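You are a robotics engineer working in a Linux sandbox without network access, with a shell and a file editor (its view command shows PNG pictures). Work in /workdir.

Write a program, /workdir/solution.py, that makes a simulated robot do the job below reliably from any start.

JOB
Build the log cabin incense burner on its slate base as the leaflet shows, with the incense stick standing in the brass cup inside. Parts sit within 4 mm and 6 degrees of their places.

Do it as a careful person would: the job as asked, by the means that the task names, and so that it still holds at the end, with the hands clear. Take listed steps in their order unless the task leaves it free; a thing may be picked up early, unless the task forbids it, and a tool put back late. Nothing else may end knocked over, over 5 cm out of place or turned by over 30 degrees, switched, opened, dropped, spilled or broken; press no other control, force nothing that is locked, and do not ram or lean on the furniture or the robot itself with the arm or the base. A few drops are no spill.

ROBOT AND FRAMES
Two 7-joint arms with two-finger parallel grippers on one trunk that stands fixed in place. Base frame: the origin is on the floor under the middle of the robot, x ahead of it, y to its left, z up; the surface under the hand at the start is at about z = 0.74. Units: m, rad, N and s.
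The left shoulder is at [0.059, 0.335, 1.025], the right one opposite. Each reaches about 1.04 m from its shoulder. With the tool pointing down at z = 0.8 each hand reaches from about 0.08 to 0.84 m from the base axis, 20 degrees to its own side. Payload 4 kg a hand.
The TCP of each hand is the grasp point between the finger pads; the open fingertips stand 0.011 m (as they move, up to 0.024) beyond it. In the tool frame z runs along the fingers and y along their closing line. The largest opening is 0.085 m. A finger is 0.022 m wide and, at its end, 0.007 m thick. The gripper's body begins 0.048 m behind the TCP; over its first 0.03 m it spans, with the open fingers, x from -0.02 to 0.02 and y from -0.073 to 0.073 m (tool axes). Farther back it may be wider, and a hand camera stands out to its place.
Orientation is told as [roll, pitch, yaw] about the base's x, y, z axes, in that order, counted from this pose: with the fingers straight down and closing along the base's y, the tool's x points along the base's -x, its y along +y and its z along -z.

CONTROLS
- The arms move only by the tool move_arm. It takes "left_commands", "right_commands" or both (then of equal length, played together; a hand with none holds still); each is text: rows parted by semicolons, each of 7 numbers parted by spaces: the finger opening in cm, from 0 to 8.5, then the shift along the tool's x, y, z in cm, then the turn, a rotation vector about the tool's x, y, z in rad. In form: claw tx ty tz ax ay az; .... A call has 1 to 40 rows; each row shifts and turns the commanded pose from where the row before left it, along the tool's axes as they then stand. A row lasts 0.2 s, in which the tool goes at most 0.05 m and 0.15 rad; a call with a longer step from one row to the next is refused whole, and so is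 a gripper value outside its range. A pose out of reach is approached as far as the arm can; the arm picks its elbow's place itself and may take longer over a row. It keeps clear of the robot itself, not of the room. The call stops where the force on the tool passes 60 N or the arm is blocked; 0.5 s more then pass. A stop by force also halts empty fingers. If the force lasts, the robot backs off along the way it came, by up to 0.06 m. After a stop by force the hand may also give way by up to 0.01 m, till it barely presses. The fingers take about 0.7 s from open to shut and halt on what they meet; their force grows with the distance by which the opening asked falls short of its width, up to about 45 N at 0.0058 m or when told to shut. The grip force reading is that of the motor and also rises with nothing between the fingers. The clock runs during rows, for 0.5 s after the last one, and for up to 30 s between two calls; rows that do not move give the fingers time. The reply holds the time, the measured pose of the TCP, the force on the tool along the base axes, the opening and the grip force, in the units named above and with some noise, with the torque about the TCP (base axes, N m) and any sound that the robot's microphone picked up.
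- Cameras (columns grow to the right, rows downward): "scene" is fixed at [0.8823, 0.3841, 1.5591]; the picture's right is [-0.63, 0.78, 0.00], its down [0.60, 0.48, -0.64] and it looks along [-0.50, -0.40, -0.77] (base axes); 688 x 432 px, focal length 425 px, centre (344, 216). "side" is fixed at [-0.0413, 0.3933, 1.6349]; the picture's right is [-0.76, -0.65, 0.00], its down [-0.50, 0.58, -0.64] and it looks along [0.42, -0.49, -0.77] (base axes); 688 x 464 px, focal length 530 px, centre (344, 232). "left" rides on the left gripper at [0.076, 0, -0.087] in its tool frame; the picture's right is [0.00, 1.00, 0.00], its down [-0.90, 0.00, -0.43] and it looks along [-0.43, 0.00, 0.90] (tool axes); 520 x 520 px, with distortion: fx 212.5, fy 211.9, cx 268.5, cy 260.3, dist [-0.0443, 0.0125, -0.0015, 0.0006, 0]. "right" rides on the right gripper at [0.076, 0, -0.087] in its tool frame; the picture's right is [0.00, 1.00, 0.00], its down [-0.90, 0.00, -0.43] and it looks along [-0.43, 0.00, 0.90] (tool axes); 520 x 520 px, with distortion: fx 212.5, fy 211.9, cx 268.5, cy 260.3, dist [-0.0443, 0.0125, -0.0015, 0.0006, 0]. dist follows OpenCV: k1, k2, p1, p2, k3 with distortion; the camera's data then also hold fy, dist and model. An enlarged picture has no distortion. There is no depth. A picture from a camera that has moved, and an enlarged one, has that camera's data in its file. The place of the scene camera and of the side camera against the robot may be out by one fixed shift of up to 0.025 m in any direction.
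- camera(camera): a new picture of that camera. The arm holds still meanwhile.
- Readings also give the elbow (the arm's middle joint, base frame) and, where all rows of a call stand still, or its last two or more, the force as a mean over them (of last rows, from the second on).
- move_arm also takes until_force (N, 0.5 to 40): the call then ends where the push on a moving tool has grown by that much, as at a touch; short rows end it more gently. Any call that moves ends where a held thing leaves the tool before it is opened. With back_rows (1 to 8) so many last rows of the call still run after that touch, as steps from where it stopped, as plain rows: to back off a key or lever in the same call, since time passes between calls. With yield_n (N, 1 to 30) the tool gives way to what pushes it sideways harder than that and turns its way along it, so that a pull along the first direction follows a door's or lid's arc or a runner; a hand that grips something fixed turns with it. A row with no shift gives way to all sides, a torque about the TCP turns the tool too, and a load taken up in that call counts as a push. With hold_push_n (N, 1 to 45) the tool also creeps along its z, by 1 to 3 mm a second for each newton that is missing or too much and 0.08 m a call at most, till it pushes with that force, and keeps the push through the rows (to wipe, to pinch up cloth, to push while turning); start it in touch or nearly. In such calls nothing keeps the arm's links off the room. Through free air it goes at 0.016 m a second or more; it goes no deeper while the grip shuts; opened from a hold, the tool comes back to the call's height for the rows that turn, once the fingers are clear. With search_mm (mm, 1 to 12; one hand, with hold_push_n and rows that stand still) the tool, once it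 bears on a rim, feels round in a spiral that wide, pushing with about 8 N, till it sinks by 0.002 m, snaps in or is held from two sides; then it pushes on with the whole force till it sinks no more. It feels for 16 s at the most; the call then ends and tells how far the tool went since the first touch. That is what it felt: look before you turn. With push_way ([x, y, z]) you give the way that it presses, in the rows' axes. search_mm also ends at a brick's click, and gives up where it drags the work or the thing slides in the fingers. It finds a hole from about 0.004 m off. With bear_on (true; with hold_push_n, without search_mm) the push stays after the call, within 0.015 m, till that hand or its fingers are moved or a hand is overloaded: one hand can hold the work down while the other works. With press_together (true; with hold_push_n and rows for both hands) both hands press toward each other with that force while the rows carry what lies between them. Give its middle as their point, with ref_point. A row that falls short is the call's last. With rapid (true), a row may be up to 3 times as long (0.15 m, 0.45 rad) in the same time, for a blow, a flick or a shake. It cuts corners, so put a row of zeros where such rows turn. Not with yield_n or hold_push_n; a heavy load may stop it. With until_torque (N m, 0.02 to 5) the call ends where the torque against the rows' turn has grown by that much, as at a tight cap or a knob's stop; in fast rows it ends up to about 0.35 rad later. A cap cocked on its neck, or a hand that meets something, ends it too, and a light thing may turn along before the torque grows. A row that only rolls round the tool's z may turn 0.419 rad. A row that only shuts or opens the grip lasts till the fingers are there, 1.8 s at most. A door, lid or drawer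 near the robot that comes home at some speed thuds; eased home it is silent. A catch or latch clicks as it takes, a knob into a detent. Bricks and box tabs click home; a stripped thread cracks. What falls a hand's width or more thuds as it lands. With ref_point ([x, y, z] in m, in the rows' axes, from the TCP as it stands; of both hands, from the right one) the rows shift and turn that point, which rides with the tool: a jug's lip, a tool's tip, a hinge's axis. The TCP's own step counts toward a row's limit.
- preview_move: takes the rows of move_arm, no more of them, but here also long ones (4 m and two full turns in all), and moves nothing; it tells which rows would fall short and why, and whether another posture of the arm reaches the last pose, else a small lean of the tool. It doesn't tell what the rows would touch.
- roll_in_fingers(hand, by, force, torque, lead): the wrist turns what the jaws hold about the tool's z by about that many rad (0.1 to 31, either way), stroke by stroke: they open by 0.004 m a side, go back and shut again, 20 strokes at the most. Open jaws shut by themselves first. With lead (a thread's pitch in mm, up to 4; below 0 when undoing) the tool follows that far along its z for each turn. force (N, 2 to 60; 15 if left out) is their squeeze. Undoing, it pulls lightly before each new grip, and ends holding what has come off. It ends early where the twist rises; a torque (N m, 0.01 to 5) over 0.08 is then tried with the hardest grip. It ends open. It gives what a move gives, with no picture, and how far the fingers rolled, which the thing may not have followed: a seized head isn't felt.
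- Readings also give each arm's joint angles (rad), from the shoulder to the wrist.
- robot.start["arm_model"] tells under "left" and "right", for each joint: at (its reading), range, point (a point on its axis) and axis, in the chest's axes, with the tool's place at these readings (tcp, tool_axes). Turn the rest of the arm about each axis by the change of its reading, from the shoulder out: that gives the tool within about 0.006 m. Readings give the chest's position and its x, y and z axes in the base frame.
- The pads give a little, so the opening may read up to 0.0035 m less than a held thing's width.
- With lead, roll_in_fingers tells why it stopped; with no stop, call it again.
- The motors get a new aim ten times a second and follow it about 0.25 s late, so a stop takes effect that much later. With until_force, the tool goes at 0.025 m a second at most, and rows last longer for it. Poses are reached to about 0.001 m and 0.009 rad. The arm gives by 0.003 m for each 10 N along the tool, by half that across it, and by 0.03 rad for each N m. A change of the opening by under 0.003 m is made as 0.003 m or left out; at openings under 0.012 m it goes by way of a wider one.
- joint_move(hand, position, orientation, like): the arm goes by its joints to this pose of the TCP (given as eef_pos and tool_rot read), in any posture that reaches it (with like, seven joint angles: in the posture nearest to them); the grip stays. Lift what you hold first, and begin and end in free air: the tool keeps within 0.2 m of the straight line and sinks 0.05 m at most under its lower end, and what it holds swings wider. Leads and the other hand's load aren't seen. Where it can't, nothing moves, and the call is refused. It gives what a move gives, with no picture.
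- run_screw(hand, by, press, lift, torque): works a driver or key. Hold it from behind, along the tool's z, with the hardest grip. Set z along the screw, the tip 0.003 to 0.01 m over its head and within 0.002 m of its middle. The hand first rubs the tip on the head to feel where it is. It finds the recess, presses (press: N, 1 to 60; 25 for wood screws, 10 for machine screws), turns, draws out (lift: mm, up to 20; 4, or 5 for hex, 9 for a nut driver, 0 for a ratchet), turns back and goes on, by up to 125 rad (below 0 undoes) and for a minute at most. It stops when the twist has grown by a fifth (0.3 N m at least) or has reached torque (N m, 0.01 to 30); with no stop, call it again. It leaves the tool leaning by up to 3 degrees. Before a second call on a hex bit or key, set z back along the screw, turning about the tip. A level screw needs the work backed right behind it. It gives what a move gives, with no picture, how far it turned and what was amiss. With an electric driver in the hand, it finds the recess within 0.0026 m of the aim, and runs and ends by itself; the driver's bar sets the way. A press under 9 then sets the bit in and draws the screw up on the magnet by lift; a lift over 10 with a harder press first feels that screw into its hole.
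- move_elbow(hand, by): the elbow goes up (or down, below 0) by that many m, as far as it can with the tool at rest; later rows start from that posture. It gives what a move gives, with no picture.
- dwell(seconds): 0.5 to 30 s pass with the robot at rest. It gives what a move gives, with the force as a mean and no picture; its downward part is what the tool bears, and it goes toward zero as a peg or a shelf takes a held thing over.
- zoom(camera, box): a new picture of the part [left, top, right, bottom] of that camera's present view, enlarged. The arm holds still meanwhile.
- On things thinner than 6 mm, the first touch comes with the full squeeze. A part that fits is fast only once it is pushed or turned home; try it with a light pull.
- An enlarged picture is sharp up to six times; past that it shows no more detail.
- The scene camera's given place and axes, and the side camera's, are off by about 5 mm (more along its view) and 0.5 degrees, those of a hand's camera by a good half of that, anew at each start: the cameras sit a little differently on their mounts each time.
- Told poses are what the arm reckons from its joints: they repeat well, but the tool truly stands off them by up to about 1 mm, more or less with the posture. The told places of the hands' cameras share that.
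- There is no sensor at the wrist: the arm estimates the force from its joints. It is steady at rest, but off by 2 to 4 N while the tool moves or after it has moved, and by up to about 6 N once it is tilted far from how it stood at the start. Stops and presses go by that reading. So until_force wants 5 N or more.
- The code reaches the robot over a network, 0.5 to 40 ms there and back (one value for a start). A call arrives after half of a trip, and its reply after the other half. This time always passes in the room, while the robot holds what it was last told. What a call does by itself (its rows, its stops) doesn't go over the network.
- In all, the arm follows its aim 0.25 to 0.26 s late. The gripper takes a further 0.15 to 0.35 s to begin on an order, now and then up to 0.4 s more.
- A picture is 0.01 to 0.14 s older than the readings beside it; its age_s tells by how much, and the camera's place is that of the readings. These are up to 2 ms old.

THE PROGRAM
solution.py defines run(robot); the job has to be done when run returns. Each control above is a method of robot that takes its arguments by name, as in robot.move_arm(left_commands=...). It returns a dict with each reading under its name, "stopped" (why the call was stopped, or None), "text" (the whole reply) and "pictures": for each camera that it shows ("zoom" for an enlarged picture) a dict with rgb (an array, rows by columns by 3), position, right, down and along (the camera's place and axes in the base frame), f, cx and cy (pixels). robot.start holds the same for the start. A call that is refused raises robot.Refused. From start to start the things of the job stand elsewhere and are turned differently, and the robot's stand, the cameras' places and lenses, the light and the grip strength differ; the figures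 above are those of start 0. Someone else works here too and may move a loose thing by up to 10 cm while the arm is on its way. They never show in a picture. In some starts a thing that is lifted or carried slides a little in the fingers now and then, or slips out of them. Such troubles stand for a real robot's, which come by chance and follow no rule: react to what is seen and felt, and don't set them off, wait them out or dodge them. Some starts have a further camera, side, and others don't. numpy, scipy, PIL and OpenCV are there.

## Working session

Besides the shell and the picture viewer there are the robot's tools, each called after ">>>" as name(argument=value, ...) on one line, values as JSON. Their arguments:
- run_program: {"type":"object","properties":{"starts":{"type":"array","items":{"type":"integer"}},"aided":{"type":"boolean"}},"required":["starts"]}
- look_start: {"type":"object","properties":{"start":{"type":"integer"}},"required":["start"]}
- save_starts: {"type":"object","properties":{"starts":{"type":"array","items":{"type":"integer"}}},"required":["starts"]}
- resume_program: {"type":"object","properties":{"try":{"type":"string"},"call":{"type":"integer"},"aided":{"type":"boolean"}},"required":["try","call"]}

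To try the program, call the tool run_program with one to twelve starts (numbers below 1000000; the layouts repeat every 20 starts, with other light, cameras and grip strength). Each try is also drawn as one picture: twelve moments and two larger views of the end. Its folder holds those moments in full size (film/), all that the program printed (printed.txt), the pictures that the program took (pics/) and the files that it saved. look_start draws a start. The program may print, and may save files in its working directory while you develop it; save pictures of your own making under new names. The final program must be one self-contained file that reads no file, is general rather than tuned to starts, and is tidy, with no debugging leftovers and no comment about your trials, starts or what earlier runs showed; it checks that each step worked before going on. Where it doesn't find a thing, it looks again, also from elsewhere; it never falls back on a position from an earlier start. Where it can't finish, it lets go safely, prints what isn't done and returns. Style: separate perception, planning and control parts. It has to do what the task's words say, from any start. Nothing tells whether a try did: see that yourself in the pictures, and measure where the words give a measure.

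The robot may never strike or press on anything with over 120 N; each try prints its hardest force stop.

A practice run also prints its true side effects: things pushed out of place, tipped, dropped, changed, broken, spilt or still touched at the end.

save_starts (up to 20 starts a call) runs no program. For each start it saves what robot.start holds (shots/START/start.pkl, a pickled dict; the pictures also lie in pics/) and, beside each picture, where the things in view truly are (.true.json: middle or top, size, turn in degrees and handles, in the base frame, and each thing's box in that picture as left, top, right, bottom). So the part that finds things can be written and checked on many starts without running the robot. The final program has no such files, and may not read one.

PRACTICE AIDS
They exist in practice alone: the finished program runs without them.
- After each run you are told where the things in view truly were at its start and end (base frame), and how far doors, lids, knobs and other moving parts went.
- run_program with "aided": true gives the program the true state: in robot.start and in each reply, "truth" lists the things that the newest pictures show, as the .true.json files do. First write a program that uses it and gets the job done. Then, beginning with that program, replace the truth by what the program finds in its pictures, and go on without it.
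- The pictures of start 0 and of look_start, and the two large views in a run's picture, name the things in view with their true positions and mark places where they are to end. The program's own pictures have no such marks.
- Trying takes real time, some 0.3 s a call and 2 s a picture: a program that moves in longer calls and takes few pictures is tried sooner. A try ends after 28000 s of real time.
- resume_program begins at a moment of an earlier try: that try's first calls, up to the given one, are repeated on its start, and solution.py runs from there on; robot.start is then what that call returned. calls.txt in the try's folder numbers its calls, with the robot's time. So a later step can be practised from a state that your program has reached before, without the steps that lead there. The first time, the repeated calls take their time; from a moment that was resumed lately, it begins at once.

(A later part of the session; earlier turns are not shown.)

```bash
cd /workdir && cat build.sh x_trace.py mock.py mock_events.py dev.py
```

```text
#!/bin/bash
# build.sh            -> final program;  build.sh x.py -> dev program with logging wrapper and x.py's overrides
cd /workdir
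if [ -z "$1" ]; then cat src/*.py > solution.py; else (cat src/*.py | sed 's/^def run(robot)/def main(robot)/'; cat devtail.py; echo; cat "$@") > solution.py; fi
python3 -c "import ast;ast.parse(open('solution.py').read())" && wc -l solution.py
import traceback
TRACE = open('trace.txt', 'w')
def say(*a): TRACE.write('%6.1f #%d ' % (LOG.now, len(LOG.log) - 1) + ' '.join(str(x) for x in a) + '\n'); TRACE.flush()
def v(a, k=1000, n=1): return '[' + ' '.join('%.*f' % (n, x * k) for x in np.ravel(a)) + ']'
KN = {id(k.solid): k.name for k in (BASE, LEAFLET, *PARTS)}
def fs(f): return 'none' if f is None else '%s %.2f %s r%s%s;' % (f.kind.name, f.score, v(apply(f.pose, f.kind.solid.middle), n=0), f.rest, '' if f.rest == 0 else ' up' + v(f.pose[2, :3], 1, 2))
QUIET = 0
def traced(owner, name, before=None, after=None, quiet=False):
    old = owner[name] if isinstance(owner, dict) else getattr(owner, name)
    def new(*a, **k):
        global QUIET
        if before: before(*a, **k)
        QUIET += quiet; t = time.process_time()
        try: r = old(*a, **k)
        finally: QUIET -= quiet
        if after: after(r, time.process_time() - t, *a, **k)
        return r
    if isinstance(owner, dict): owner[name] = new
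    else: setattr(owner, name, new)
G = globals()
def _fit(f, dt, pictures, shape, guess, others=(), frame=None, doubt=None, reaches=None, eye=None):
    if QUIET: return
    F = (pose() if frame is None else frame)[:3, :3]; c = shape[0][0].middle
    say('   fit', sys._getframe(2).f_code.co_name[:12], KN.get(id(shape[0][0])), 's%.2f n%.0f' % (f.score, f.seen), 'd', v(F.T @ (apply(f.pose, c) - apply(guess, c))), v(F.T @ turn_vector(f.pose[:3, :3] @ guess[:3, :3].T), 57.3), *(['eye', v(eye.error)] if eye else []))
import sys
traced(G, 'fit_shape', after=_fit)
traced(G, 'search', quiet=True, after=lambda r, dt, *a, **k: say('search %.0fs' % dt, *map(fs, r)))
traced(G, 'search_stray', quiet=True, after=lambda r, dt, p, kind, *a: say('stray %.0fs' % dt, kind.name, '->', fs(r)))
traced(G, 'plan_pick', after=lambda p, dt, sc, arms, parts, grips, on: say('PICK %.0fs' % dt, *((p.arm.side, fs(p.part), 'of %d' % len(grips), 'z', v((p.part.pose @ p.grip.take)[:3, 2], 1, 2), 'open %.0f cost %.1f' % (p.opening * 1000, p.cost)) if p else ['none', len(grips)])))
traced(G, 'plan_landing', after=lambda r, dt, *a: say('LANDING %.0fs' % dt, fs(r)))
traced(G, 'plan_roll', after=lambda r, dt, *a: say('ROLL', r and (r[0].side, v(r[2][:3, 3] - r[1][:3, 3]))))
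def truths(spot): return ['%s %s y%s t%s' % (t['name'].split()[0] + t['name'].split()[-1], v(t['centre'], n=0), t.get('yaw'), t.get('tilt')) for t in LOG.truth or [] if np.hypot(*(np.array(t['centre'][:2]) - spot)) < 0.25 and (t.get('tilt') or t['name'] == WATCH)]
WATCH = None
traced(Lookout, 'review', before=lambda s, spot: say('REVIEW', v(spot, n=0)), after=lambda r, dt, s, spot: say('reviewed %.0fs' % dt, 'built', len(s.scene.built), 'missing', [k.name for k in s.scene.missing()], *[fs(f) for f in s.scene.loose if f.rest != 0], 'TRUE', *truths(spot)))
def _move(ok, dt, self, path, *a, **k):
    if not ok or 'until_force' in k or distance(self.tool, path[-1]) > 0.004:
        say('  move', self.side, ok, (self.stopped or '')[:90], 'left', v(path[-1][:3, 3] - self.tool[:3, 3]), '%.1fdeg' % np.degrees(angle(self.tool, path[-1])), 'F', v(self.force, 1), 'gap %.1f sq %.0f' % (self.gap * 1000, self.squeeze))
traced(Arm, 'move', after=_move)
GRASPED = [0, 0]
def _grasp(r, dt, self, load): GRASPED[:] = LOG.now, GRASPED[1] + 1; say('  grasp #%d gap %.1f sq %.0f' % (GRASPED[1], self.gap * 1000, self.squeeze))
traced(Arm, 'grasp', after=_grasp)
def _trouble(self, what, spot):
    last = LOG.log[-1][2]
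    say('TROUBLE', what, v(spot, n=0), '%.1fs after grasp' % (LOG.now - GRASPED[0]), [l[:70] for l in last.get('text', '').split('\n') if 'stop' in l or 'sound' in l or 'hear' in l])
traced(Trouble, '__init__', before=_trouble)
_main = main
def main(robot):
    try: _main(robot)
    except Exception: say(traceback.format_exc()); print(traceback.format_exc()[-400:])
"""python3 mock.py LAYOUT [events]  - runs solution.py against a kinematic stand-in (dev only)."""
import sys,os,pickle,glob,json,time
os.makedirs('/workdir/mockrun',exist_ok=True); os.chdir('/workdir/mockrun')
exec(open('/workdir/solution.py').read())
TN={'slate base':BASE,'incense stick':STICK,'short notched log':SHORT_LOG,'long notched log':LONG_LOG,'cabin gable':GABLE,'cabin doorway':DOORWAY,'cabin roof':ROOF,'stone chimney':CHIMNEY,'log cabin leaflet':LEAFLET}
PAINT=np.array([[0,0,0],[-.75,.35,-.2],[-.5,-.085,.155],[-.8,-.46,-.14],[-.8,.77,0],[-.8,.03,-.42],[-.1,.01,.06],[-.4,.2,-.95],[-2.1,.02,0]])
class Mock:
    class Refused(Exception): pass
    def __init__(s,i,hook=None):
        s.start=pickle.load(open(f'/workdir/shots/{i}/start.pkl','rb')); seen={}
        for f in sorted(glob.glob(f'/workdir/shots/{i}/pics/*.true.json')):
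            for t in json.load(open(f))['things']: seen[(t['name'],tuple(t['centre']))]=t
        s.things=[[TN[t['name']],pose(t['centre'])@about('z',t['yaw'])@pose(-TN[t['name']].solid.middle)] for t in seen.values() if t['name'] in TN]
        for t in s.things: t[1][2,3]=0.74-t[0].solid.low[2]
        s.base=[t for t in s.things if t[0] is BASE][0]
        if not any(t[0] is LEAFLET for t in s.things): s.things.append([LEAFLET,pose((s.base[1][0,3]+.29,0,.74))@about('z',-90)])
        s.x0=min(apply(t[1],t[0].hull.points)[:,0].min() for t in s.things)-0.01
        s.a={k:Arm(s,k) for k in('left','right')}; s.held={k:None for k in s.a}; s.t=0; s.rng=np.random.default_rng(i); s.hook=hook; s.grasps=0; s.since=0
        s.err={k:nudged(np.eye(4),s.rng.normal(0,1,6)*[.002,.002,.003,.003,.003,.003]) for k in s.a}
    def reply(s,stopped=None):
        r=dict(stopped=stopped,text='',time_s=s.t,pictures={})
        for k,a in s.a.items():
            r.update({k+'_eef_pos':a.tool[:3,3].tolist(),k+'_tool_rot':Rotation.from_matrix(a.tool[:3,:3]@FINGERS_DOWN).as_euler('xyz').tolist(),k+'_finger_gap':a.gap,k+'_grasp_force':40. if s.held[k] else 0.,k+'_ft_force':[0,0,0],k+'_wrist_torque':[0,0,0],k+'_joint angles':[0]*6+[a.twist*a.reach.twist_sign]})
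        return r
    def settle(s,th):
        k,T=th
        for step in STEPS:
            for g in step:
                for S in k.symmetries:
                    Q=s.base[1]@g.place@S
                    if g.kind is k and distance(Q@pose(k.solid.middle),T@pose(k.solid.middle))<0.004 and (angle(Q,T)<0.06 or (k is STICK and abs(T[2,2])>.99)):
                        print('placed %s err %.1f %.1f'%(k.name,distance(Q@pose(k.solid.middle),T@pose(k.solid.middle))*1000,np.degrees(angle(Q,T)))); th[1]=Q; return
        faces=k.hull.pieces[0].planes[:,:3] if k not in(SHORT_LOG,LONG_LOG) else np.array([[0,1,0],[0,-1,0],[0,0,1],[0,0,-1.]])
        n=T[:3,:3]@faces[np.argmin(faces@T[2,:3])]; ax=np.cross(n,-UP); c=apply(T,k.solid.middle)
        R=turn(unit(ax)*np.arctan2(np.linalg.norm(ax),-n[2]))@T[:3,:3]; T=pose(c-R@k.solid.middle,R); th[1]=shifted(T,-lowest(k.solid,T)*UP); print('let go of',k.name,np.round(c,3),'up',np.round(R[2],2))
    def move_arm(s,left_commands=None,right_commands=None,until_force=None,**kw):
        side='left' if left_commands else 'right'; a=s.a[side]; rows=np.array([r.split() for r in (left_commands or right_commands).split(';')],float); assert len(rows)<=40
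        for r in rows:
            assert np.linalg.norm(r[1:4])<=5.0 and np.linalg.norm(r[4:])<=0.15 and 0<=r[0]<=8.5,r
            T=a.tool@pose(r[1:4]/100,turn(r[4:])); span,bend,tw=a.reach.posture(T); tw=a.twist+wrap(tw-a.twist); s.t+=0.2
            if span>0.733 or span<0.25 or abs(tw)>3.4: print('OUT OF REACH',side,span,tw); break
            a.tool,a.twist=T,tw; h=s.held[side]
            if h: h[0][1]=T@h[1]
            if h and r[0]/100>a.gap+0.001: s.held[side]=None; s.settle(h[0])
            if not s.held[side]:
                old,a.gap=a.gap,r[0]/100
                for th in s.things if a.gap<old else []:
                    p=apply(inverse(T)@th[1],th[0].skin); p=p[(np.abs(p[:,0])<.011)&(np.abs(p[:,1])<old/2+.002)&(p[:,2]<.022)&(p[:,2]>-.012)]
                    if len(p) and np.ptp(p[:,1])>a.gap:
                        a.gap=np.ptp(p[:,1]); H=shifted(inverse(T)@th[1],[0,-(p[:,1].max()+p[:,1].min())/2,0]); k=np.abs(H[1,:3]).argmax(); n=H[:3,k]*np.sign(H[1,k])
                        if th[0] is not STICK: H=pose((0,0,.015))@pose(rotation=turn(np.cross(n,[0,1,0])))@pose((0,0,-.015))@H
                        s.held[side]=[th,H]; s.grasps+=1; s.since=0; break
            s.since+=1; hand=hand_solid(round(a.gap*1000))
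            for th in s.things:
                if not(s.held[side] and th is s.held[side][0]) and distance(th[1],T)<.4:
                    cloud=apply(th[1],th[0].skin)
                    if room(hand,T,cloud)<-.0015: print('HAND HITS',th[0].name,'t',round(s.t,1))
                    if s.held[side] and room(s.held[side][0][0].solid,s.held[side][0][1],cloud)<-.003 and not until_force and np.any(r[1:]): print('LOAD HITS',th[0].name,'t',round(s.t,1))
            if s.hook and s.hook(s,side): s.t+=.5; return s.reply('the held thing left the tool')
        s.t+=0.5; return s.reply()
    def dwell(s,seconds): s.t+=seconds; return s.reply()
    def zoom(s,camera,box):
        a=s.a[camera]; told=a.tool@a.eye.mount; C=told@s.err[camera]; z=520/(box[2]-box[0]); f=212.5*z; c=(np.array([268.5,260.3])-box[:2])*z; assert min(box)>=0 and max(box)<=520,box
        N=260; u,v=np.meshgrid((np.arange(N)+.5)*520/N,(np.arange(N)+.5)*520/N); rays=unit(np.c_[(u.ravel()-c[0])/f,(v.ravel()-c[1])/f,np.ones(N*N)])@C[:3,:3].T
        d,n,m,w=cast_all([(t[0].solid,t[1]) for t in s.things]+[(hand_solid(round(a.gap*1000),False),a.tool)],C[:3,3],rays)
        X=C[:3,3]+rays*((0.74-C[2,3])/np.minimum(rays[:,2],-1e-3))[:,None]; m[(w<0)&((X[:,0]<s.x0)|(X[:,0]>s.x0+.72)|(np.abs(X[:,1])>.66))]=WOOD
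        l,r,b=PAINT[m].T; l=l+np.where(w<0,0,0.3*(n@[.3,.4,.86]-.86))
        rgb=(np.exp(np.c_[r,0*r,b]+(l-(r+b)/3)[:,None])*np.array([206,192,166])-6).reshape(N,N,3).astype(np.float32)
        rgb=cv2.GaussianBlur(cv2.resize(rgb,(520,520)),(0,0),.8)+s.rng.normal(0,1.2,(520,520,3))
        return dict(stopped=None,text='',pictures={'zoom':dict(rgb=rgb.clip(0,255).astype(np.uint8),position=told[:3,3],right=told[:3,0],down=told[:3,1],along=told[:3,2],f=f,cx=c[0],cy=c[1])})
if __name__=='__main__':
    hook=None
    if len(sys.argv)>2: exec(open('/workdir/mock_events.py').read()); hook=eval(sys.argv[2])
    run(Mock(int(sys.argv[1]),hook))
def drop(n, rows, spin=(0,0,0), shift=(0,0,0), stay=False):
    """At grasp n, after so many rows, the part falls, turned by spin (in its own frame) and moved by shift."""
    def hook(s, side):
        h=s.held[side]
        if h and s.grasps==n and s.since==rows:
            th=h[0]; s.held[side]=None; s.a[side].gap-=0.006; c=th[0].solid.middle
            th[1]=shifted(th[1]@pose(c)@pose(rotation=turn(np.radians(spin)))@pose(-c),np.array(shift)*MM)
            if not stay: s.settle(th)
            return True
    return hook
def slide(n, rows, step):
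    def hook(s, side):
        h=s.held[side]
        if h and s.grasps==n and s.since==rows: h[1]=pose((0,0,.012))@nudged(np.eye(4),np.array(step,float))@pose((0,0,-.012))@h[1]
    return hook
def many(*hooks): return lambda s,side: any([h(s,side) for h in hooks])
import glob,pickle,sys,json,time
exec(''.join(open(f).read() for f in sorted(glob.glob('/workdir/src/*.py'))))
from mont import mont
def bgr(rgb): return cv2.cvtColor(np.ascontiguousarray(rgb).astype(np.uint8),cv2.COLOR_RGB2BGR)
TN={'slate base':BASE,'incense stick':STICK,'short notched log':SHORT_LOG,'long notched log':LONG_LOG,'cabin gable':GABLE,'cabin doorway':DOORWAY,'cabin roof':ROOF,'stone chimney':CHIMNEY,'log cabin leaflet':LEAFLET}
def true_finds(things):
    return [Find(TN[t['name']],pose(t['centre'])@about('z',t['yaw'])@pose(-TN[t['name']].solid.middle),1) for t in things if t['name'] in TN]
def pose_err(kind,A,B):
    return min((distance(A@S@pose(kind.solid.middle),B@pose(kind.solid.middle))*1000+(0 if kind is STICK else angle(A@S,B)*57.3),distance(A@S@pose(kind.solid.middle),B@pose(kind.solid.middle))*1000,0 if kind is STICK else angle(A@S,B)*57.3) for S in kind.symmetries)[1:]
def toolof(r,s): return pose(r[s+'_eef_pos'],Rotation.from_euler('xyz',r[s+'_tool_rot']).as_matrix()@np.diag([-1.,1,-1]))
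def log_pictures(L):
    st=L[0][2]; eyes={s:Eye(st['pictures'][s],toolof(st,s)) for s in('left','right')}; out=[]; last=st
    for n,k,r in L:
        if 'time_s' in r: last=r
        if n=='zoom' and k['camera'] in eyes:
            p=Picture(r['pictures']['zoom'],eyes[k['camera']],last[k['camera']+'_finger_gap']); p.side=k['camera']; p.truth=r.get('truth'); p.t=last['time_s']; out.append(p)
    return eyes,out
def draw(p,bodies,col=(0,255,255)):
    im=bgr(p.rgb).copy()
    for b in bodies:
        try: px=outline(p,[b],[o for o in bodies if o is not b],900)[1]
        except Exception as e: continue
        for u,v in px: cv2.circle(im,(int(u),int(v)),0,col,-1)
    return im
def all_true(i):
    seen={}
    for f in sorted(glob.glob(f'/workdir/shots/{i}/pics/*.true.json')):
        for t in json.load(open(f))['things']: seen[(t['name'],tuple(t['centre']))]=t
    return list(seen.values())
def load_log(run):
    L=pickle.load(open(glob.glob(f'/workdir/runs/{run}*/log.pkl')[0] if not run.endswith('pkl') else run,'rb'))
    for _,_,r in L:
        for p in r['pictures'].values(): p['rgb']=cv2.imdecode(p['rgb'],1)
    return L
np.set_printoptions(linewidth=200,suppress=True)
def log_truth(L):
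    seen={}
    for _,_,r in L:
        for t in r.get('truth') or []: seen[(t['name'],tuple(t['centre']))]=t
    return true_finds(seen.values())
def survey_log(run):
    L=load_log(run); eyes,P=log_pictures(L); truth=log_truth(L)
    if run.startswith('008'): P=P[1::3]
    tb=[t for t in truth if t.kind is BASE][0].pose
    for s,e in eyes.items():
        mine=[p for p in P if p.side==s]; p=[q for q in mine if q.f<210][1 if run.startswith('007') else 0]
        g=np.dstack(np.meshgrid(np.arange(.4,.7,.005),np.arange(-.3,.3,.005),[0.74])).reshape(-1,3); px=p.project(g); px=px[p.holds(px)]
        e.white=table_colour(p.sample(px[None])[0])
        f=fit_shape(mine,BASE.shape,tb,eye=e,reaches=(12,6,3,1.5,1.2))
    return P,truth,Find(BASE,f.pose,1)
def colour_samples(p,bodies,rng,n=400):
    u,v=np.meshgrid(np.arange(0,520,4)+.5,np.arange(0,520,4)+.5); px=np.c_[u.ravel(),v.ravel()]; r=p.rays(px); o=p.camera[:3,3]
    d,_,m,w=cast_all(bodies,o,r); X=o+r*((0.74-o[2])/np.minimum(r[:,2],-1e-3))[:,None]
    m=np.where((w<0)&~((X[:,0]>.38)&(X[:,0]<.75)&(np.abs(X[:,1])<.45)),-1,m).reshape(u.shape); m[p.clear_of_hand()[::4,::4]<.5]=-1
    out=[]
    for k in range(9):
        e=cv2.erode((m==k).astype(np.uint8),np.ones((3,3) if k not in(OLIVE,STONE,RED) or p.f>210 else (2,2)))>0
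        c=p.rgb[::4,::4][e]
        if len(c): out.append((k,c[rng.permutation(len(c))[:n]],p.eye.white))
    return out
def colour_report(data):
  for k,n in enumerate('TABLE WOOD SLATE GREEN RED OLIVE STONE BRASS BLACK PAPER'.split()):
    D=[(c,t) for kk,c,t in data if kk==k]
    if not D: continue
    f=np.vstack([np.log((c+6)/(t+6)) for c,t in D]);u=f[:,0]-f[:,1];v=f[:,2]-f[:,1];l=f.mean(1)
    odds=np.hstack([material_odds(c,t) for c,t in D]); print(n,len(f),np.round(odds.mean(1),2),end='\n   ')
    for a in np.arange(-2.4,0.6,0.3):
        s=(l>=a)&(l<a+0.3)
        if s.mean()>0.015: print('[%.2f %d%% u%.2f/%.3f v%.2f/%.3f]'%(a+.15,100*s.mean(),np.median(u[s]),1.48*np.median(np.abs(u[s]-np.median(u[s]))),np.median(v[s]),1.48*np.median(np.abs(v[s]-np.median(v[s])))),end=' ')
    print()
```

```bash
cd /workdir && cat t7.py; cat devtail.py; ls runs; ./build.sh x_trace.py; grep -n "search\|stray\|REVIEW\|reviewed" mockrun/trace.txt | cut -c1-900 | head -12
```

```text
from dev import *
for run in sys.argv[1:]:
    P,truth,base=survey_log(run); W=[p for p in P if p.f<210]; t1=time.time()
    V=Volume(W,WORK_AREA); table=V.table_outline(); V.keep_to(table)
    F=search(W,V,{k:k.count for k in (LEAFLET,*PARTS)},[base])
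    err=lambda f:min([pose_err(f.kind,f.pose,t.pose) for t in truth if t.kind is f.kind]+[(999,0)])
    print(run,'t %.1f'%(time.time()-t1),np.round(table.ravel(),2),len(F),*['%s %.2f %.0f/%.0f;'%(f.kind.name.split()[0],f.score,*err(f)) for f in F if f.score<0.8 or err(f)[0]>3])
    missed=[t for t in truth if t.kind is not BASE and not any(f.kind is t.kind and pose_err(f.kind,f.pose,t.pose)[0]<6 for f in F)]
    for t in missed:
        M=V.matches(t.kind,t.kind.upright,22); e=[pose_err(t.kind,m,t.pose) for m in M]
        k=int(np.argmin([a+b for a,b in e])) if e else None
        print('   missed',t.kind.name,np.round(t.pose[:2,3],2),'rank',k,e and np.round(e[k]),'fit from truth %.2f'%fit_shape(best_views(W,t.kind,t.pose,3) or W[:1],t.kind.shape,t.pose,reaches=(10,5,2.5)).score)
mont([draw(p,[(f.kind.solid,f.pose) for f in F+[base]]) for p in W][-4:],2,'m1.png')


# ---- development wrapper ----
import pickle, time, json
class Logged:
    def __init__(self, robot):
        self._r = robot; self.Refused = robot.Refused; self.start = robot.start; self.log = []; self.truth = robot.start.get('truth')
        self.add('start', {}, robot.start); self.t0 = time.time(); self.now = 0
    def add(self, name, kw, r):
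        c = dict(r); c['pictures'] = {k: {**p, 'rgb': cv2.imencode('.png', np.asarray(p['rgb']), [cv2.IMWRITE_PNG_COMPRESSION, 1])[1]} for k, p in r.get('pictures', {}).items()}
        self.log.append((name, kw, c))
        if r.get('truth') is not None: self.truth = r['truth']
        self.now = r.get('time_s', getattr(self, 'now', 0))
    def __getattr__(self, name):
        def call(**kw):
            r = getattr(self._r, name)(**kw); self.add(name, kw, r); return r
        return call
def run(robot):
    global LOG
    LOG = Logged(robot)
    try: main(LOG)
    finally:
        pickle.dump(LOG.log, open('log.pkl', 'wb')); print('END t=%.0f real=%.0f cpu=%.0f calls=%d' % (LOG.now, time.time() - LOG.t0, time.process_time(), len(LOG.log) - 1))
002_start1
003_start1
004_start0
005_start0
006_start0
007_start0
007_start1
007_start2
007_start3
008_start4
008_start5
009_start0
009_start4
009_start5
009_start6
010_start0
010_start4
010_start5
010_start6
1892 solution.py
1:   6.8 #3 search 2s slate base 0.97 [527 -54 754] r0;
3:  30.8 #18 search 2s slate base 0.95 [531 -54 755] r0;
5:  49.6 #30 search 5s leaflet 0.99 [799 -40 872] r0; long log 0.98 [272 312 753] r0; long log 0.97 [463 227 753] r0; short log 0.96 [468 -514 752] r0; long log 0.96 [414 238 752] r0; short log 0.96 [376 -320 752] r0; roof 0.95 [572 -286 785] r0; short log 0.94 [320 -121 753] r0; long log 0.92 [350 298 754] r0; incense stick 0.90 [321 -1 755] r0; gable 0.90 [614 241 771] r0; short log 0.90 [254 -284 753] r0; doorway 0.86 [360 108 768] r0; gable 0.86 [536 233 771] r0; chimney 0.69 [249 51 757] r0;
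14:  59.0 #39 REVIEW [507 -46]
16:  66.4 #47 stray 2s incense stick -> none
19:  66.4 #47 stray 2s incense stick -> none
20:  66.4 #47 reviewed 8s built 0 missing ['incense stick'] TRUE
21:  66.4 #47 REVIEW [620 0]
23:  73.8 #55 stray 2s incense stick -> none
24:  73.8 #55 stray 2s incense stick -> none
25:  73.8 #55 reviewed 7s built 0 missing ['incense stick'] TRUE
26:  73.8 #55 REVIEW [380 0]
```

>>> run_program(starts=[0,4,7,8,9,10,11,12], aided=true)

```text
start 0: the program ran to its end; ended at 532 s after 390 calls; force stops 0; side effects: none; picture: runs/011_start0/film.png
truly, at the start (base frame, m): slate base middle [0.531, -0.054, 0.754], turned -95.0 degrees; incense stick middle [0.321, -0.001, 0.755], turned 43.0 degrees; short notched log middle [0.254, -0.284, 0.753], turned -74.0 degrees; long notched log middle [0.272, 0.312, 0.753], turned -79.0 degrees; short notched log middle [0.376, -0.32, 0.753], turned 35.0 degrees; long notched log middle [0.35, 0.298, 0.753], turned -84.0 degrees; short notched log middle [0.468, -0.514, 0.753], turned 17.0 degrees; long notched log middle [0.414, 0.238, 0.753], turned -91.0 degrees; short notched log middle [0.319, -0.121, 0.753], turned -2.0 degrees; long notched log middle [0.463, 0.228, 0.753], turned -93.0 degrees; cabin gable middle [0.535, 0.234, 0.772], turned -85.0 degrees; cabin gable middle [0.614, 0.242, 0.772], turned -103.0 degrees; cabin doorway middle [0.359, 0.109, 0.768], turned 119.0 degrees; cabin roof middle [0.572, -0.286, 0.786], turned -178.0 degrees; stone chimney middle [0.249, 0.051, 0.757], turned 133.0 degrees; log cabin leaflet middle [0.799, -0.04, 0.873], turned -90.0 degrees
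truly, at the end (base frame, m): slate base middle [0.531, -0.054, 0.754], turned -95.0 degrees; incense stick middle [0.544, -0.055, 0.774], turned 43.0 degrees; short notched log middle [0.549, 0.015, 0.795], turned -4.0 degrees; long notched log middle [0.594, -0.059, 0.808], turned -94.0 degrees; short notched log middle [0.538, -0.125, 0.795], turned -4.0 degrees; long notched log middle [0.36, 0.0, 0.753], turned -90.0 degrees; short notched log middle [0.549, 0.015, 0.769], turned -5.0 degrees; long notched log middle [0.493, -0.052, 0.782], turned -94.0 degrees; short notched log middle [0.538, -0.125, 0.769], turned -5.0 degrees; long notched log middle [0.593, -0.059, 0.782], turned -94.0 degrees; cabin gable middle [0.572, 0.135, 0.753], turned -146.0 degrees; cabin gable middle [0.361, 0.18, 0.772], turned -179.0 degrees; cabin doorway middle [0.464, -0.049, 0.784], turned -95.0 degrees; cabin roof middle [0.572, -0.286, 0.786], turned -178.0 degrees; stone chimney middle [0.249, 0.051, 0.757], turned 133.0 degrees
the short log is not where it was; looking again
a part may not sit right; looking again
the incense stick may not sit right; looking again
stopped: there is no way to take the long log
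not done: long log, gable, gable, roof, chimney
END t=532 real=1069 cpu=62 calls=390

start 4: the program ran to its end; ended at 339 s after 274 calls; force stops 0; side effects: none; picture: runs/011_start4/film.png
truly, at the start (base frame, m): slate base middle [0.538, 0.041, 0.754], turned -76.0 degrees; incense stick middle [0.305, -0.09, 0.755], turned -21.0 degrees; short notched log middle [0.415, -0.154, 0.753], turned 0.0 degrees; long notched log middle [0.289, 0.355, 0.753], turned -87.0 degrees; short notched log middle [0.387, -0.222, 0.753], turned -6.0 degrees; long notched log middle [0.429, 0.341, 0.753], turned -80.0 degrees; short notched log middle [0.403, -0.307, 0.753], turned -170.0 degrees; long notched log middle [0.353, 0.383, 0.753], turned 87.0 degrees; short notched log middle [0.452, -0.433, 0.753], turned -91.0 degrees; long notched log middle [0.714, 0.2, 0.753], turned 89.0 degrees; cabin gable middle [0.598, 0.268, 0.772], turned 79.0 degrees; cabin gable middle [0.605, 0.471, 0.772], turned -152.0 degrees; cabin doorway middle [0.375, -0.084, 0.768], turned 139.0 degrees; cabin roof middle [0.599, -0.264, 0.786], turned -90.0 degrees; stone chimney middle [0.361, -0.018, 0.757], turned 99.0 degrees; log cabin leaflet middle [0.857, 0.054, 0.873], turned -90.0 degrees
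truly, at the end (base frame, m): slate base middle [0.538, 0.041, 0.754], turned -76.0 degrees; incense stick middle [0.552, 0.044, 0.774], turned 51.0 degrees; short notched log middle [0.568, -0.024, 0.769], turned 13.0 degrees; long notched log middle [0.6, 0.056, 0.808], turned -77.0 degrees; short notched log middle [0.535, 0.111, 0.769], turned 14.0 degrees; long notched log middle [0.503, 0.031, 0.782], turned -77.0 degrees; short notched log middle [0.568, -0.024, 0.795], turned -166.0 degrees; long notched log middle [0.503, 0.032, 0.808], turned -77.0 degrees; short notched log middle [0.535, 0.112, 0.795], turned 14.0 degrees; long notched log middle [0.6, 0.055, 0.782], turned 104.0 degrees; cabin gable middle [0.568, -0.023, 0.84], turned 14.0 degrees; cabin gable middle [0.536, 0.112, 0.84], turned -167.0 degrees; cabin doorway middle [0.474, 0.025, 0.784], turned -76.0 degrees; cabin roof middle [0.552, 0.045, 0.861], turned -77.0 degrees; stone chimney middle [0.552, 0.045, 0.91], turned 13.0 degrees
the cabin is built
END t=339 real=764 cpu=26 calls=274

start 7: the program ran to its end; ended at 347 s after 274 calls; force stops 0; side effects: none; picture: runs/011_start7/film.png
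truly, at the start (base frame, m): slate base middle [0.557, -0.069, 0.754], turned 5.0 degrees; incense stick middle [0.313, 0.061, 0.755], turned -114.0 degrees; short notched log middle [0.362, -0.216, 0.753], turned -178.0 degrees; long notched log middle [0.322, 0.205, 0.753], turned -100.0 degrees; short notched log middle [0.432, -0.314, 0.753], turned 9.0 degrees; long notched log middle [0.389, 0.219, 0.753], turned -93.0 degrees; short notched log middle [0.44, -0.399, 0.753], turned 159.0 degrees; long notched log middle [0.458, 0.251, 0.753], turned -93.0 degrees; short notched log middle [0.399, -0.526, 0.753], turned -125.0 degrees; long notched log middle [0.513, 0.226, 0.753], turned -91.0 degrees; cabin gable middle [0.656, 0.353, 0.772], turned 15.0 degrees; cabin gable middle [0.613, 0.221, 0.772], turned -125.0 degrees; cabin doorway middle [0.377, 0.021, 0.768], turned 70.0 degrees; cabin roof middle [0.649, -0.329, 0.786], turned -82.0 degrees; stone chimney middle [0.363, -0.14, 0.757], turned -147.0 degrees; log cabin leaflet middle [0.84, 0.023, 0.873], turned -94.0 degrees
truly, at the end (base frame, m): slate base middle [0.557, -0.069, 0.754], turned 5.0 degrees; incense stick middle [0.557, -0.056, 0.774], turned -95.0 degrees; short notched log middle [0.486, -0.061, 0.769], turned 95.0 degrees; long notched log middle [0.561, -0.106, 0.782], turned -175.0 degrees; short notched log middle [0.487, -0.062, 0.795], turned 95.0 degrees; long notched log middle [0.552, -0.006, 0.782], turned -175.0 degrees; short notched log middle [0.626, -0.049, 0.769], turned -85.0 degrees; long notched log middle [0.561, -0.106, 0.808], turned -175.0 degrees; short notched log middle [0.626, -0.05, 0.795], turned -85.0 degrees; long notched log middle [0.553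, -0.007, 0.808], turned 5.0 degrees; cabin gable middle [0.487, -0.062, 0.84], turned -85.0 degrees; cabin gable middle [0.626, -0.05, 0.84], turned -85.0 degrees; cabin doorway middle [0.563, -0.135, 0.784], turned 5.0 degrees; cabin roof middle [0.557, -0.056, 0.861], turned -175.0 degrees; stone chimney middle [0.557, -0.057, 0.91], turned -175.0 degrees
the cabin is built
END t=347 real=764 cpu=24 calls=274

start 8: the program ran to its end; ended at 1264 s after 1016 calls; force stops 0; side effects: none; picture: runs/011_start8/film.png
truly, at the start (base frame, m): slate base middle [0.664, -0.098, 0.754], turned -89.0 degrees; incense stick middle [0.369, 0.088, 0.755], turned -26.0 degrees; short notched log middle [0.44, -0.24, 0.753], turned 0.0 degrees; long notched log middle [0.359, 0.292, 0.753], turned -94.0 degrees; short notched log middle [0.384, -0.468, 0.753], turned -105.0 degrees; long notched log middle [0.427, 0.212, 0.753], turned -94.0 degrees; short notched log middle [0.462, -0.338, 0.753], turned -162.0 degrees; long notched log middle [0.421, -0.072, 0.753], turned -157.0 degrees; short notched log middle [0.522, -0.484, 0.753], turned 115.0 degrees; long notched log middle [0.584, 0.114, 0.753], turned 170.0 degrees; cabin gable middle [0.677, 0.264, 0.772], turned 23.0 degrees; cabin gable middle [0.737, 0.128, 0.772], turned -99.0 degrees; cabin doorway middle [0.433, 0.078, 0.768], turned -162.0 degrees; cabin roof middle [0.673, -0.361, 0.786], turned -87.0 degrees; stone chimney middle [0.436, -0.182, 0.757], turned -74.0 degrees
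truly, at the end (base frame, m): slate base middle [0.664, -0.098, 0.754], turned -89.0 degrees; incense stick middle [0.678, -0.098, 0.774], turned 66.0 degrees; short notched log middle [0.678, -0.167, 0.795], turned 1.0 degrees; long notched log middle [0.359, 0.292, 0.753], turned -94.0 degrees; short notched log middle [0.384, -0.468, 0.753], turned -105.0 degrees; long notched log middle [0.727, -0.096, 0.782], turned -89.0 degrees; short notched log middle [0.676, -0.027, 0.769], turned 1.0 degrees; long notched log middle [0.476, -0.015, 0.753], turned 60.0 degrees; short notched log middle [0.679, -0.167, 0.769], turned -179.0 degrees; long notched log middle [0.628, -0.098, 0.782], turned 91.0 degrees; cabin gable middle [0.677, 0.264, 0.772], turned 23.0 degrees; cabin gable middle [0.737, 0.128, 0.772], turned -99.0 degrees; cabin doorway middle [0.433, 0.078, 0.768], turned -162.0 degrees; cabin roof middle [0.673, -0.361, 0.786], turned -87.0 degrees; stone chimney middle [0.436, -0.182, 0.757], turned -74.0 degrees
the short log does not go into its place; looking again
the short log does not go into its place; looking again
the short log does not go into its place; looking again
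the short log does not go into its place; looking again
the short log does not go into its place; looking again
the short log does not go into its place; looking again
the incense stick has shifted in the fingers; looking again
the short log does not go into its place; looking again
the short log does not go into its place; looking again
the right hand did not get to where it was sent; looking again
the short log does not go into its place; looking again
the incense stick may not sit right; looking again
the short log does not go into its place; looking again
the incense stick may not sit right; looking again
the incense stick may not sit right; looking again
the short log does not go into its place; looking again
the short log does not go into its place; looking again
the short log does not go into its place; looking again
stopped: there is no way to take the short log
not done: short log, long log, long log, doorway, gable, gable, roof, chimney
END t=1264 real=2774 cpu=189 calls=1016

start 9: the program ran to its end; ended at 263 s after 200 calls; force stops 0; side effects: none; picture: runs/011_start9/film.png
truly, at the start (base frame, m): slate base middle [0.519, -0.059, 0.754], turned 84.0 degrees; incense stick middle [0.381, -0.243, 0.755], turned 70.0 degrees; short notched log middle [0.494, -0.226, 0.753], turned -11.0 degrees; long notched log middle [0.334, 0.229, 0.753], turned -86.0 degrees; short notched log middle [0.398, -0.295, 0.753], turned 1.0 degrees; long notched log middle [0.39, 0.26, 0.753], turned -90.0 degrees; short notched log middle [0.436, -0.371, 0.753], turned -178.0 degrees; long notched log middle [0.693, 0.016, 0.753], turned 100.0 degrees; short notched log middle [0.455, -0.552, 0.753], turned 130.0 degrees; long notched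 log middle [0.494, 0.258, 0.753], turned -129.0 degrees; cabin gable middle [0.608, 0.156, 0.772], turned 90.0 degrees; cabin gable middle [0.704, 0.292, 0.772], turned -142.0 degrees; cabin doorway middle [0.308, 0.088, 0.768], turned 90.0 degrees; cabin roof middle [0.724, -0.401, 0.786], turned 21.0 degrees; stone chimney middle [0.318, -0.083, 0.757], turned 167.0 degrees
truly, at the end (base frame, m): slate base middle [0.519, -0.059, 0.754], turned 84.0 degrees; incense stick middle [0.506, -0.057, 0.774], turned 96.0 degrees; short notched log middle [0.512, 0.012, 0.769], turned -6.0 degrees; long notched log middle [0.291, 0.31, 0.753], turned -87.0 degrees; short notched log middle [0.513, 0.012, 0.795], turned -5.0 degrees; long notched log middle [0.456, -0.053, 0.782], turned -95.0 degrees; short notched log middle [0.5, -0.127, 0.795], turned 175.0 degrees; long notched log middle [0.556, -0.062, 0.808], turned 85.0 degrees; short notched log middle [0.499, -0.127, 0.769], turned 175.0 degrees; long notched log middle [0.556, -0.063, 0.782], turned -95.0 degrees; cabin gable middle [0.608, 0.156, 0.772], turned 90.0 degrees; cabin gable middle [0.704, 0.292, 0.772], turned -142.0 degrees; cabin doorway middle [0.308, 0.088, 0.768], turned 90.0 degrees; cabin roof middle [0.724, -0.401, 0.786], turned 21.0 degrees; stone chimney middle [0.318, -0.083, 0.757], turned 167.0 degrees
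the incense stick does not sit in the fingers as it should; looking again
the long log is not where it was; looking again
stopped: there is no way to take the long log
not done: long log, doorway, gable, gable, roof, chimney
END t=264 real=576 cpu=27 calls=200

start 10: the program ran to its end; ended at 334 s after 278 calls; force stops 0; side effects: none; picture: runs/011_start10/film.png
truly, at the start (base frame, m): slate base middle [0.571, -0.05, 0.754], turned -90.0 degrees; incense stick middle [0.697, -0.18, 0.755], turned -158.0 degrees; short notched log middle [0.343, 0.016, 0.753], turned -80.0 degrees; long notched log middle [0.364, 0.276, 0.753], turned 88.0 degrees; short notched log middle [0.652, -0.265, 0.753], turned -155.0 degrees; long notched log middle [0.428, 0.355, 0.753], turned -97.0 degrees; short notched log middle [0.44, -0.292, 0.753], turned -35.0 degrees; long notched log middle [0.511, 0.195, 0.753], turned 86.0 degrees; short notched log middle [0.421, -0.481, 0.753], turned 128.0 degrees; long notched log middle [0.58, 0.239, 0.753], turned -96.0 degrees; cabin gable middle [0.67, 0.159, 0.772], turned 61.0 degrees; cabin gable middle [0.802, 0.316, 0.772], turned -5.0 degrees; cabin doorway middle [0.437, 0.16, 0.768], turned -139.0 degrees; cabin roof middle [0.688, -0.465, 0.786], turned -177.0 degrees; stone chimney middle [0.422, -0.115, 0.757], turned -32.0 degrees; log cabin leaflet middle [0.875, -0.084, 0.873], turned -93.0 degrees
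truly, at the end (base frame, m): slate base middle [0.571, -0.05, 0.754], turned -90.0 degrees; incense stick middle [0.586, -0.05, 0.774], turned -138.0 degrees; short notched log middle [0.585, 0.02, 0.769], turned 180.0 degrees; long notched log middle [0.636, -0.05, 0.782], turned 90.0 degrees; short notched log middle [0.585, -0.12, 0.769], turned 180.0 degrees; long notched log middle [0.636, -0.05, 0.808], turned -90.0 degrees; short notched log middle [0.586, 0.02, 0.795], turned 0.0 degrees; long notched log middle [0.536, -0.05, 0.782], turned 90.0 degrees; short notched log middle [0.586, -0.12, 0.795], turned 180.0 degrees; long notched log middle [0.536, -0.05, 0.808], turned -90.0 degrees; cabin gable middle [0.586, 0.02, 0.84], turned 0.0 degrees; cabin gable middle [0.586, -0.121, 0.84], turned 0.0 degrees; cabin doorway middle [0.506, -0.05, 0.784], turned -90.0 degrees; cabin roof middle [0.586, -0.049, 0.861], turned -90.0 degrees; stone chimney middle [0.587, -0.049, 0.91], turned 0.0 degrees
the cabin is built
END t=334 real=700 cpu=25 calls=278

start 11: the program ran to its end; ended at 370 s after 293 calls; force stops 0; side effects: none; picture: runs/011_start11/film.png
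truly, at the start (base frame, m): slate base middle [0.574, -0.066, 0.754], turned 87.0 degrees; incense stick middle [0.427, -0.117, 0.755], turned 24.0 degrees; short notched log middle [0.479, -0.227, 0.753], turned 10.0 degrees; long notched log middle [0.377, 0.226, 0.753], turned -92.0 degrees; short notched log middle [0.419, -0.294, 0.753], turned 7.0 degrees; long notched log middle [0.442, 0.253, 0.753], turned -96.0 degrees; short notched log middle [0.489, -0.403, 0.753], turned 2.0 degrees; long notched log middle [0.509, 0.239, 0.753], turned -97.0 degrees; short notched log middle [0.444, -0.48, 0.753], turned 171.0 degrees; long notched log middle [0.61, 0.2, 0.753], turned -86.0 degrees; cabin gable middle [0.704, 0.157, 0.772], turned 73.0 degrees; cabin gable middle [0.735, -0.015, 0.772], turned 66.0 degrees; cabin doorway middle [0.396, 0.014, 0.768], turned 34.0 degrees; cabin roof middle [0.706, -0.387, 0.786], turned 168.0 degrees; stone chimney middle [0.338, -0.064, 0.757], turned 105.0 degrees
truly, at the end (base frame, m): slate base middle [0.574, -0.066, 0.754], turned 87.0 degrees; incense stick middle [0.561, -0.065, 0.774], turned 43.0 degrees; short notched log middle [0.557, -0.135, 0.769], turned -3.0 degrees; long notched log middle [0.511, -0.062, 0.782], turned -93.0 degrees; short notched log middle [0.565, 0.005, 0.795], turned -3.0 degrees; long notched log middle [0.612, -0.068, 0.808], turned -93.0 degrees; short notched log middle [0.564, 0.005, 0.769], turned -3.0 degrees; long notched log middle [0.611, -0.067, 0.782], turned -93.0 degrees; short notched log middle [0.558, -0.135, 0.795], turned 177.0 degrees; long notched log middle [0.512, -0.063, 0.808], turned -93.0 degrees; cabin gable middle [0.566, 0.005, 0.84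], turned 177.0 degrees; cabin gable middle [0.56, -0.136, 0.84], turned -3.0 degrees; cabin doorway middle [0.641, -0.068, 0.784], turned 87.0 degrees; cabin roof middle [0.563, -0.065, 0.861], turned -93.0 degrees; stone chimney middle [0.563, -0.066, 0.91], turned 87.0 degrees
the chimney does not sit in the fingers as it should; looking again
the cabin is built
END t=370 real=771 cpu=30 calls=293

start 12: the program ran to its end; ended at 1702 s after 1322 calls; force stops 0; side effects: burner long2 is still touched; picture: runs/011_start12/film.png
truly, at the start (base frame, m): slate base middle [0.464, -0.085, 0.754], turned -94.0 degrees; incense stick middle [0.282, -0.14, 0.755], turned 93.0 degrees; short notched log middle [0.334, -0.237, 0.753], turned 2.0 degrees; long notched log middle [0.269, 0.218, 0.753], turned -95.0 degrees; short notched log middle [0.329, -0.309, 0.753], turned -167.0 degrees; long notched log middle [0.336, 0.235, 0.753], turned -97.0 degrees; short notched log middle [0.401, -0.51, 0.753], turned 95.0 degrees; long notched log middle [0.392, 0.19, 0.753], turned -90.0 degrees; short notched log middle [0.307, -0.527, 0.753], turned -74.0 degrees; long notched log middle [0.529, 0.2, 0.753], turned -148.0 degrees; cabin gable middle [0.633, -0.036, 0.772], turned 92.0 degrees; cabin gable middle [0.787, 0.228, 0.772], turned 78.0 degrees; cabin doorway middle [0.312, 0.068, 0.768], turned -86.0 degrees; cabin roof middle [0.54, -0.365, 0.786], turned -89.0 degrees; stone chimney middle [0.292, -0.022, 0.757], turned 30.0 degrees; log cabin leaflet middle [0.781, -0.129, 0.873], turned -94.0 degrees
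truly, at the end (base frame, m): slate base middle [0.464, -0.085, 0.754], turned -94.0 degrees; incense stick middle [0.477, -0.086, 0.774], turned -111.0 degrees; short notched log middle [0.334, -0.237, 0.753], turned 2.0 degrees; long notched log middle [0.269, 0.218, 0.753], turned -95.0 degrees; short notched log middle [0.329, -0.309, 0.753], turned -167.0 degrees; long notched log middle [0.336, 0.235, 0.753], turned -97.0 degrees; short notched log middle [0.483, -0.017, 0.769], turned 176.0 degrees; long notched log middle [0.374, -0.543, 1.043], turned -62.0 degrees; short notched log middle [0.307, -0.527, 0.753], turned -74.0 degrees; long notched log middle [0.529, 0.2, 0.753], turned -148.0 degrees; cabin gable middle [0.633, -0.036, 0.772], turned 92.0 degrees; cabin gable middle [0.787, 0.228, 0.772], turned 78.0 degrees; cabin doorway middle [0.312, 0.068, 0.768], turned -86.0 degrees; cabin roof middle [0.54, -0.365, 0.786], turned -89.0 degrees; stone chimney middle [0.292, -0.022, 0.757], turned 30.0 degrees
the short log does not go into its place; looking again
the short log does not go into its place; looking again
the short log does not go into its place; looking again
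the short log does not go into its place; looking again
the incense stick may not sit right; looking again
the short log does not go into its place; looking again
the short log cannot be put in as it is held; looking again
the short log cannot be put in as it is held; looking again
the short log cannot be put in as it is held; looking again
the short log cannot be put in as it is held; looking again
the short log cannot be put in as it is held; looking again
the short log cannot be put in as it is held; looking again
the incense stick does not go into its place; looking again
the short log cannot be put in as it is held; looking again
the short log cannot be put in as it is held; looking again
the incense stick may not sit right; looking again
the short log cannot be put in as it is held; looking again
the short log cannot be put in as it is held; looking again
the short log cannot be put in as it is held; looking again
the short log does not go into its place; looking again
the short log cannot be put in as it is held; looking again
the short log cannot be put in as it is held; looking again
the incense stick may not sit right; looking again
the short log cannot be put in as it is held; looking again
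stopped: too much has gone wrong
not done: short log, long log, long log, short log, short log, long log, long log, doorway, gable, gable, roof, chimney
END t=1702 real=3402 cpu=204 calls=1322
```

```bash
cd /workdir; sed -n 26,60p mockrun/trace.txt | cut -c1-250
```

```text
  73.8 #55 REVIEW [380 0]
  81.4 #63    fit fitted slate base s0.99 n1241 d [-0.2 0.0 0.1] [-0.0 0.0 -0.0]
  81.4 #63 stray 2s incense stick -> none
  81.4 #63    fit refit chimney s0.73 n155 d [-0.5 0.5 -0.3] [-0.1 0.5 -2.4]
  81.4 #63 stray 2s chimney -> chimney 0.75 [249 51 757] r0;
  81.4 #63    fit refit short log s0.98 n466 d [-0.1 0.0 0.3] [-0.3 -0.2 0.1]
  81.4 #63    fit refit doorway s0.82 n117 d [-0.1 -0.2 -0.1] [-0.1 -0.1 0.9]
  81.4 #63 stray 4s doorway -> doorway 0.82 [359 109 768] r0;
  81.4 #63 stray 2s incense stick -> none
  81.4 #63 reviewed 14s built 0 missing ['incense stick'] TRUE
  81.4 #63 REVIEW [620 -260]
  93.1 #72    fit fitted slate base s0.95 n1024 d [0.2 -0.4 -0.8] [-0.0 -0.0 -0.0]
  93.1 #72 stray 2s incense stick -> none
  93.1 #72    fit refit roof s0.95 n628 d [0.2 0.3 0.2] [-0.2 0.1 -0.1]
  93.1 #72 stray 2s incense stick -> none
  93.1 #72 reviewed 7s built 0 missing ['incense stick'] TRUE
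  93.1 #72 REVIEW [380 -260]
 100.9 #80 stray 2s incense stick -> none
 100.9 #80    fit refit short log s0.99 n439 d [-0.2 0.0 0.3] [0.9 0.1 0.2]
 100.9 #80    fit refit short log s0.90 n349 d [-0.7 0.7 -0.5] [-1.0 0.2 0.4]
 100.9 #80    fit refit short log s0.98 n385 d [0.2 -0.2 -0.5] [0.5 -0.2 -0.2]
 100.9 #80    fit refit roof s0.97 n317 d [-0.3 -0.1 -0.6] [-0.1 -0.1 0.1]
 100.9 #80 stray 2s incense stick -> none
 100.9 #80 reviewed 7s built 0 missing ['incense stick'] TRUE
 100.9 #80 REVIEW [620 260]
 110.8 #89 stray 2s incense stick -> none
 110.8 #89    fit refit long log s0.97 n350 d [-0.1 0.5 -0.5] [0.3 0.4 -0.1]
 110.8 #89    fit refit long log s0.96 n336 d [0.1 0.1 1.5] [-0.2 2.6 0.2]
 110.8 #89    fit refit gable s0.93 n188 d [-0.1 1.0 0.2] [-0.4 0.2 0.0]
 110.8 #89    fit refit gable s0.95 n220 d [-0.5 0.8 0.6] [-0.0 -0.1 1.0]
 110.8 #89 stray 2s incense stick -> none
 110.8 #89 reviewed 7s built 0 missing ['incense stick'] TRUE
 110.8 #89 REVIEW [380 260]
 118.6 #97 stray 1s incense stick -> none
 118.6 #97    fit refit long log s0.98 n428 d [0.1 0.2 0.8] [0.3 -2.0 -0.1]
```

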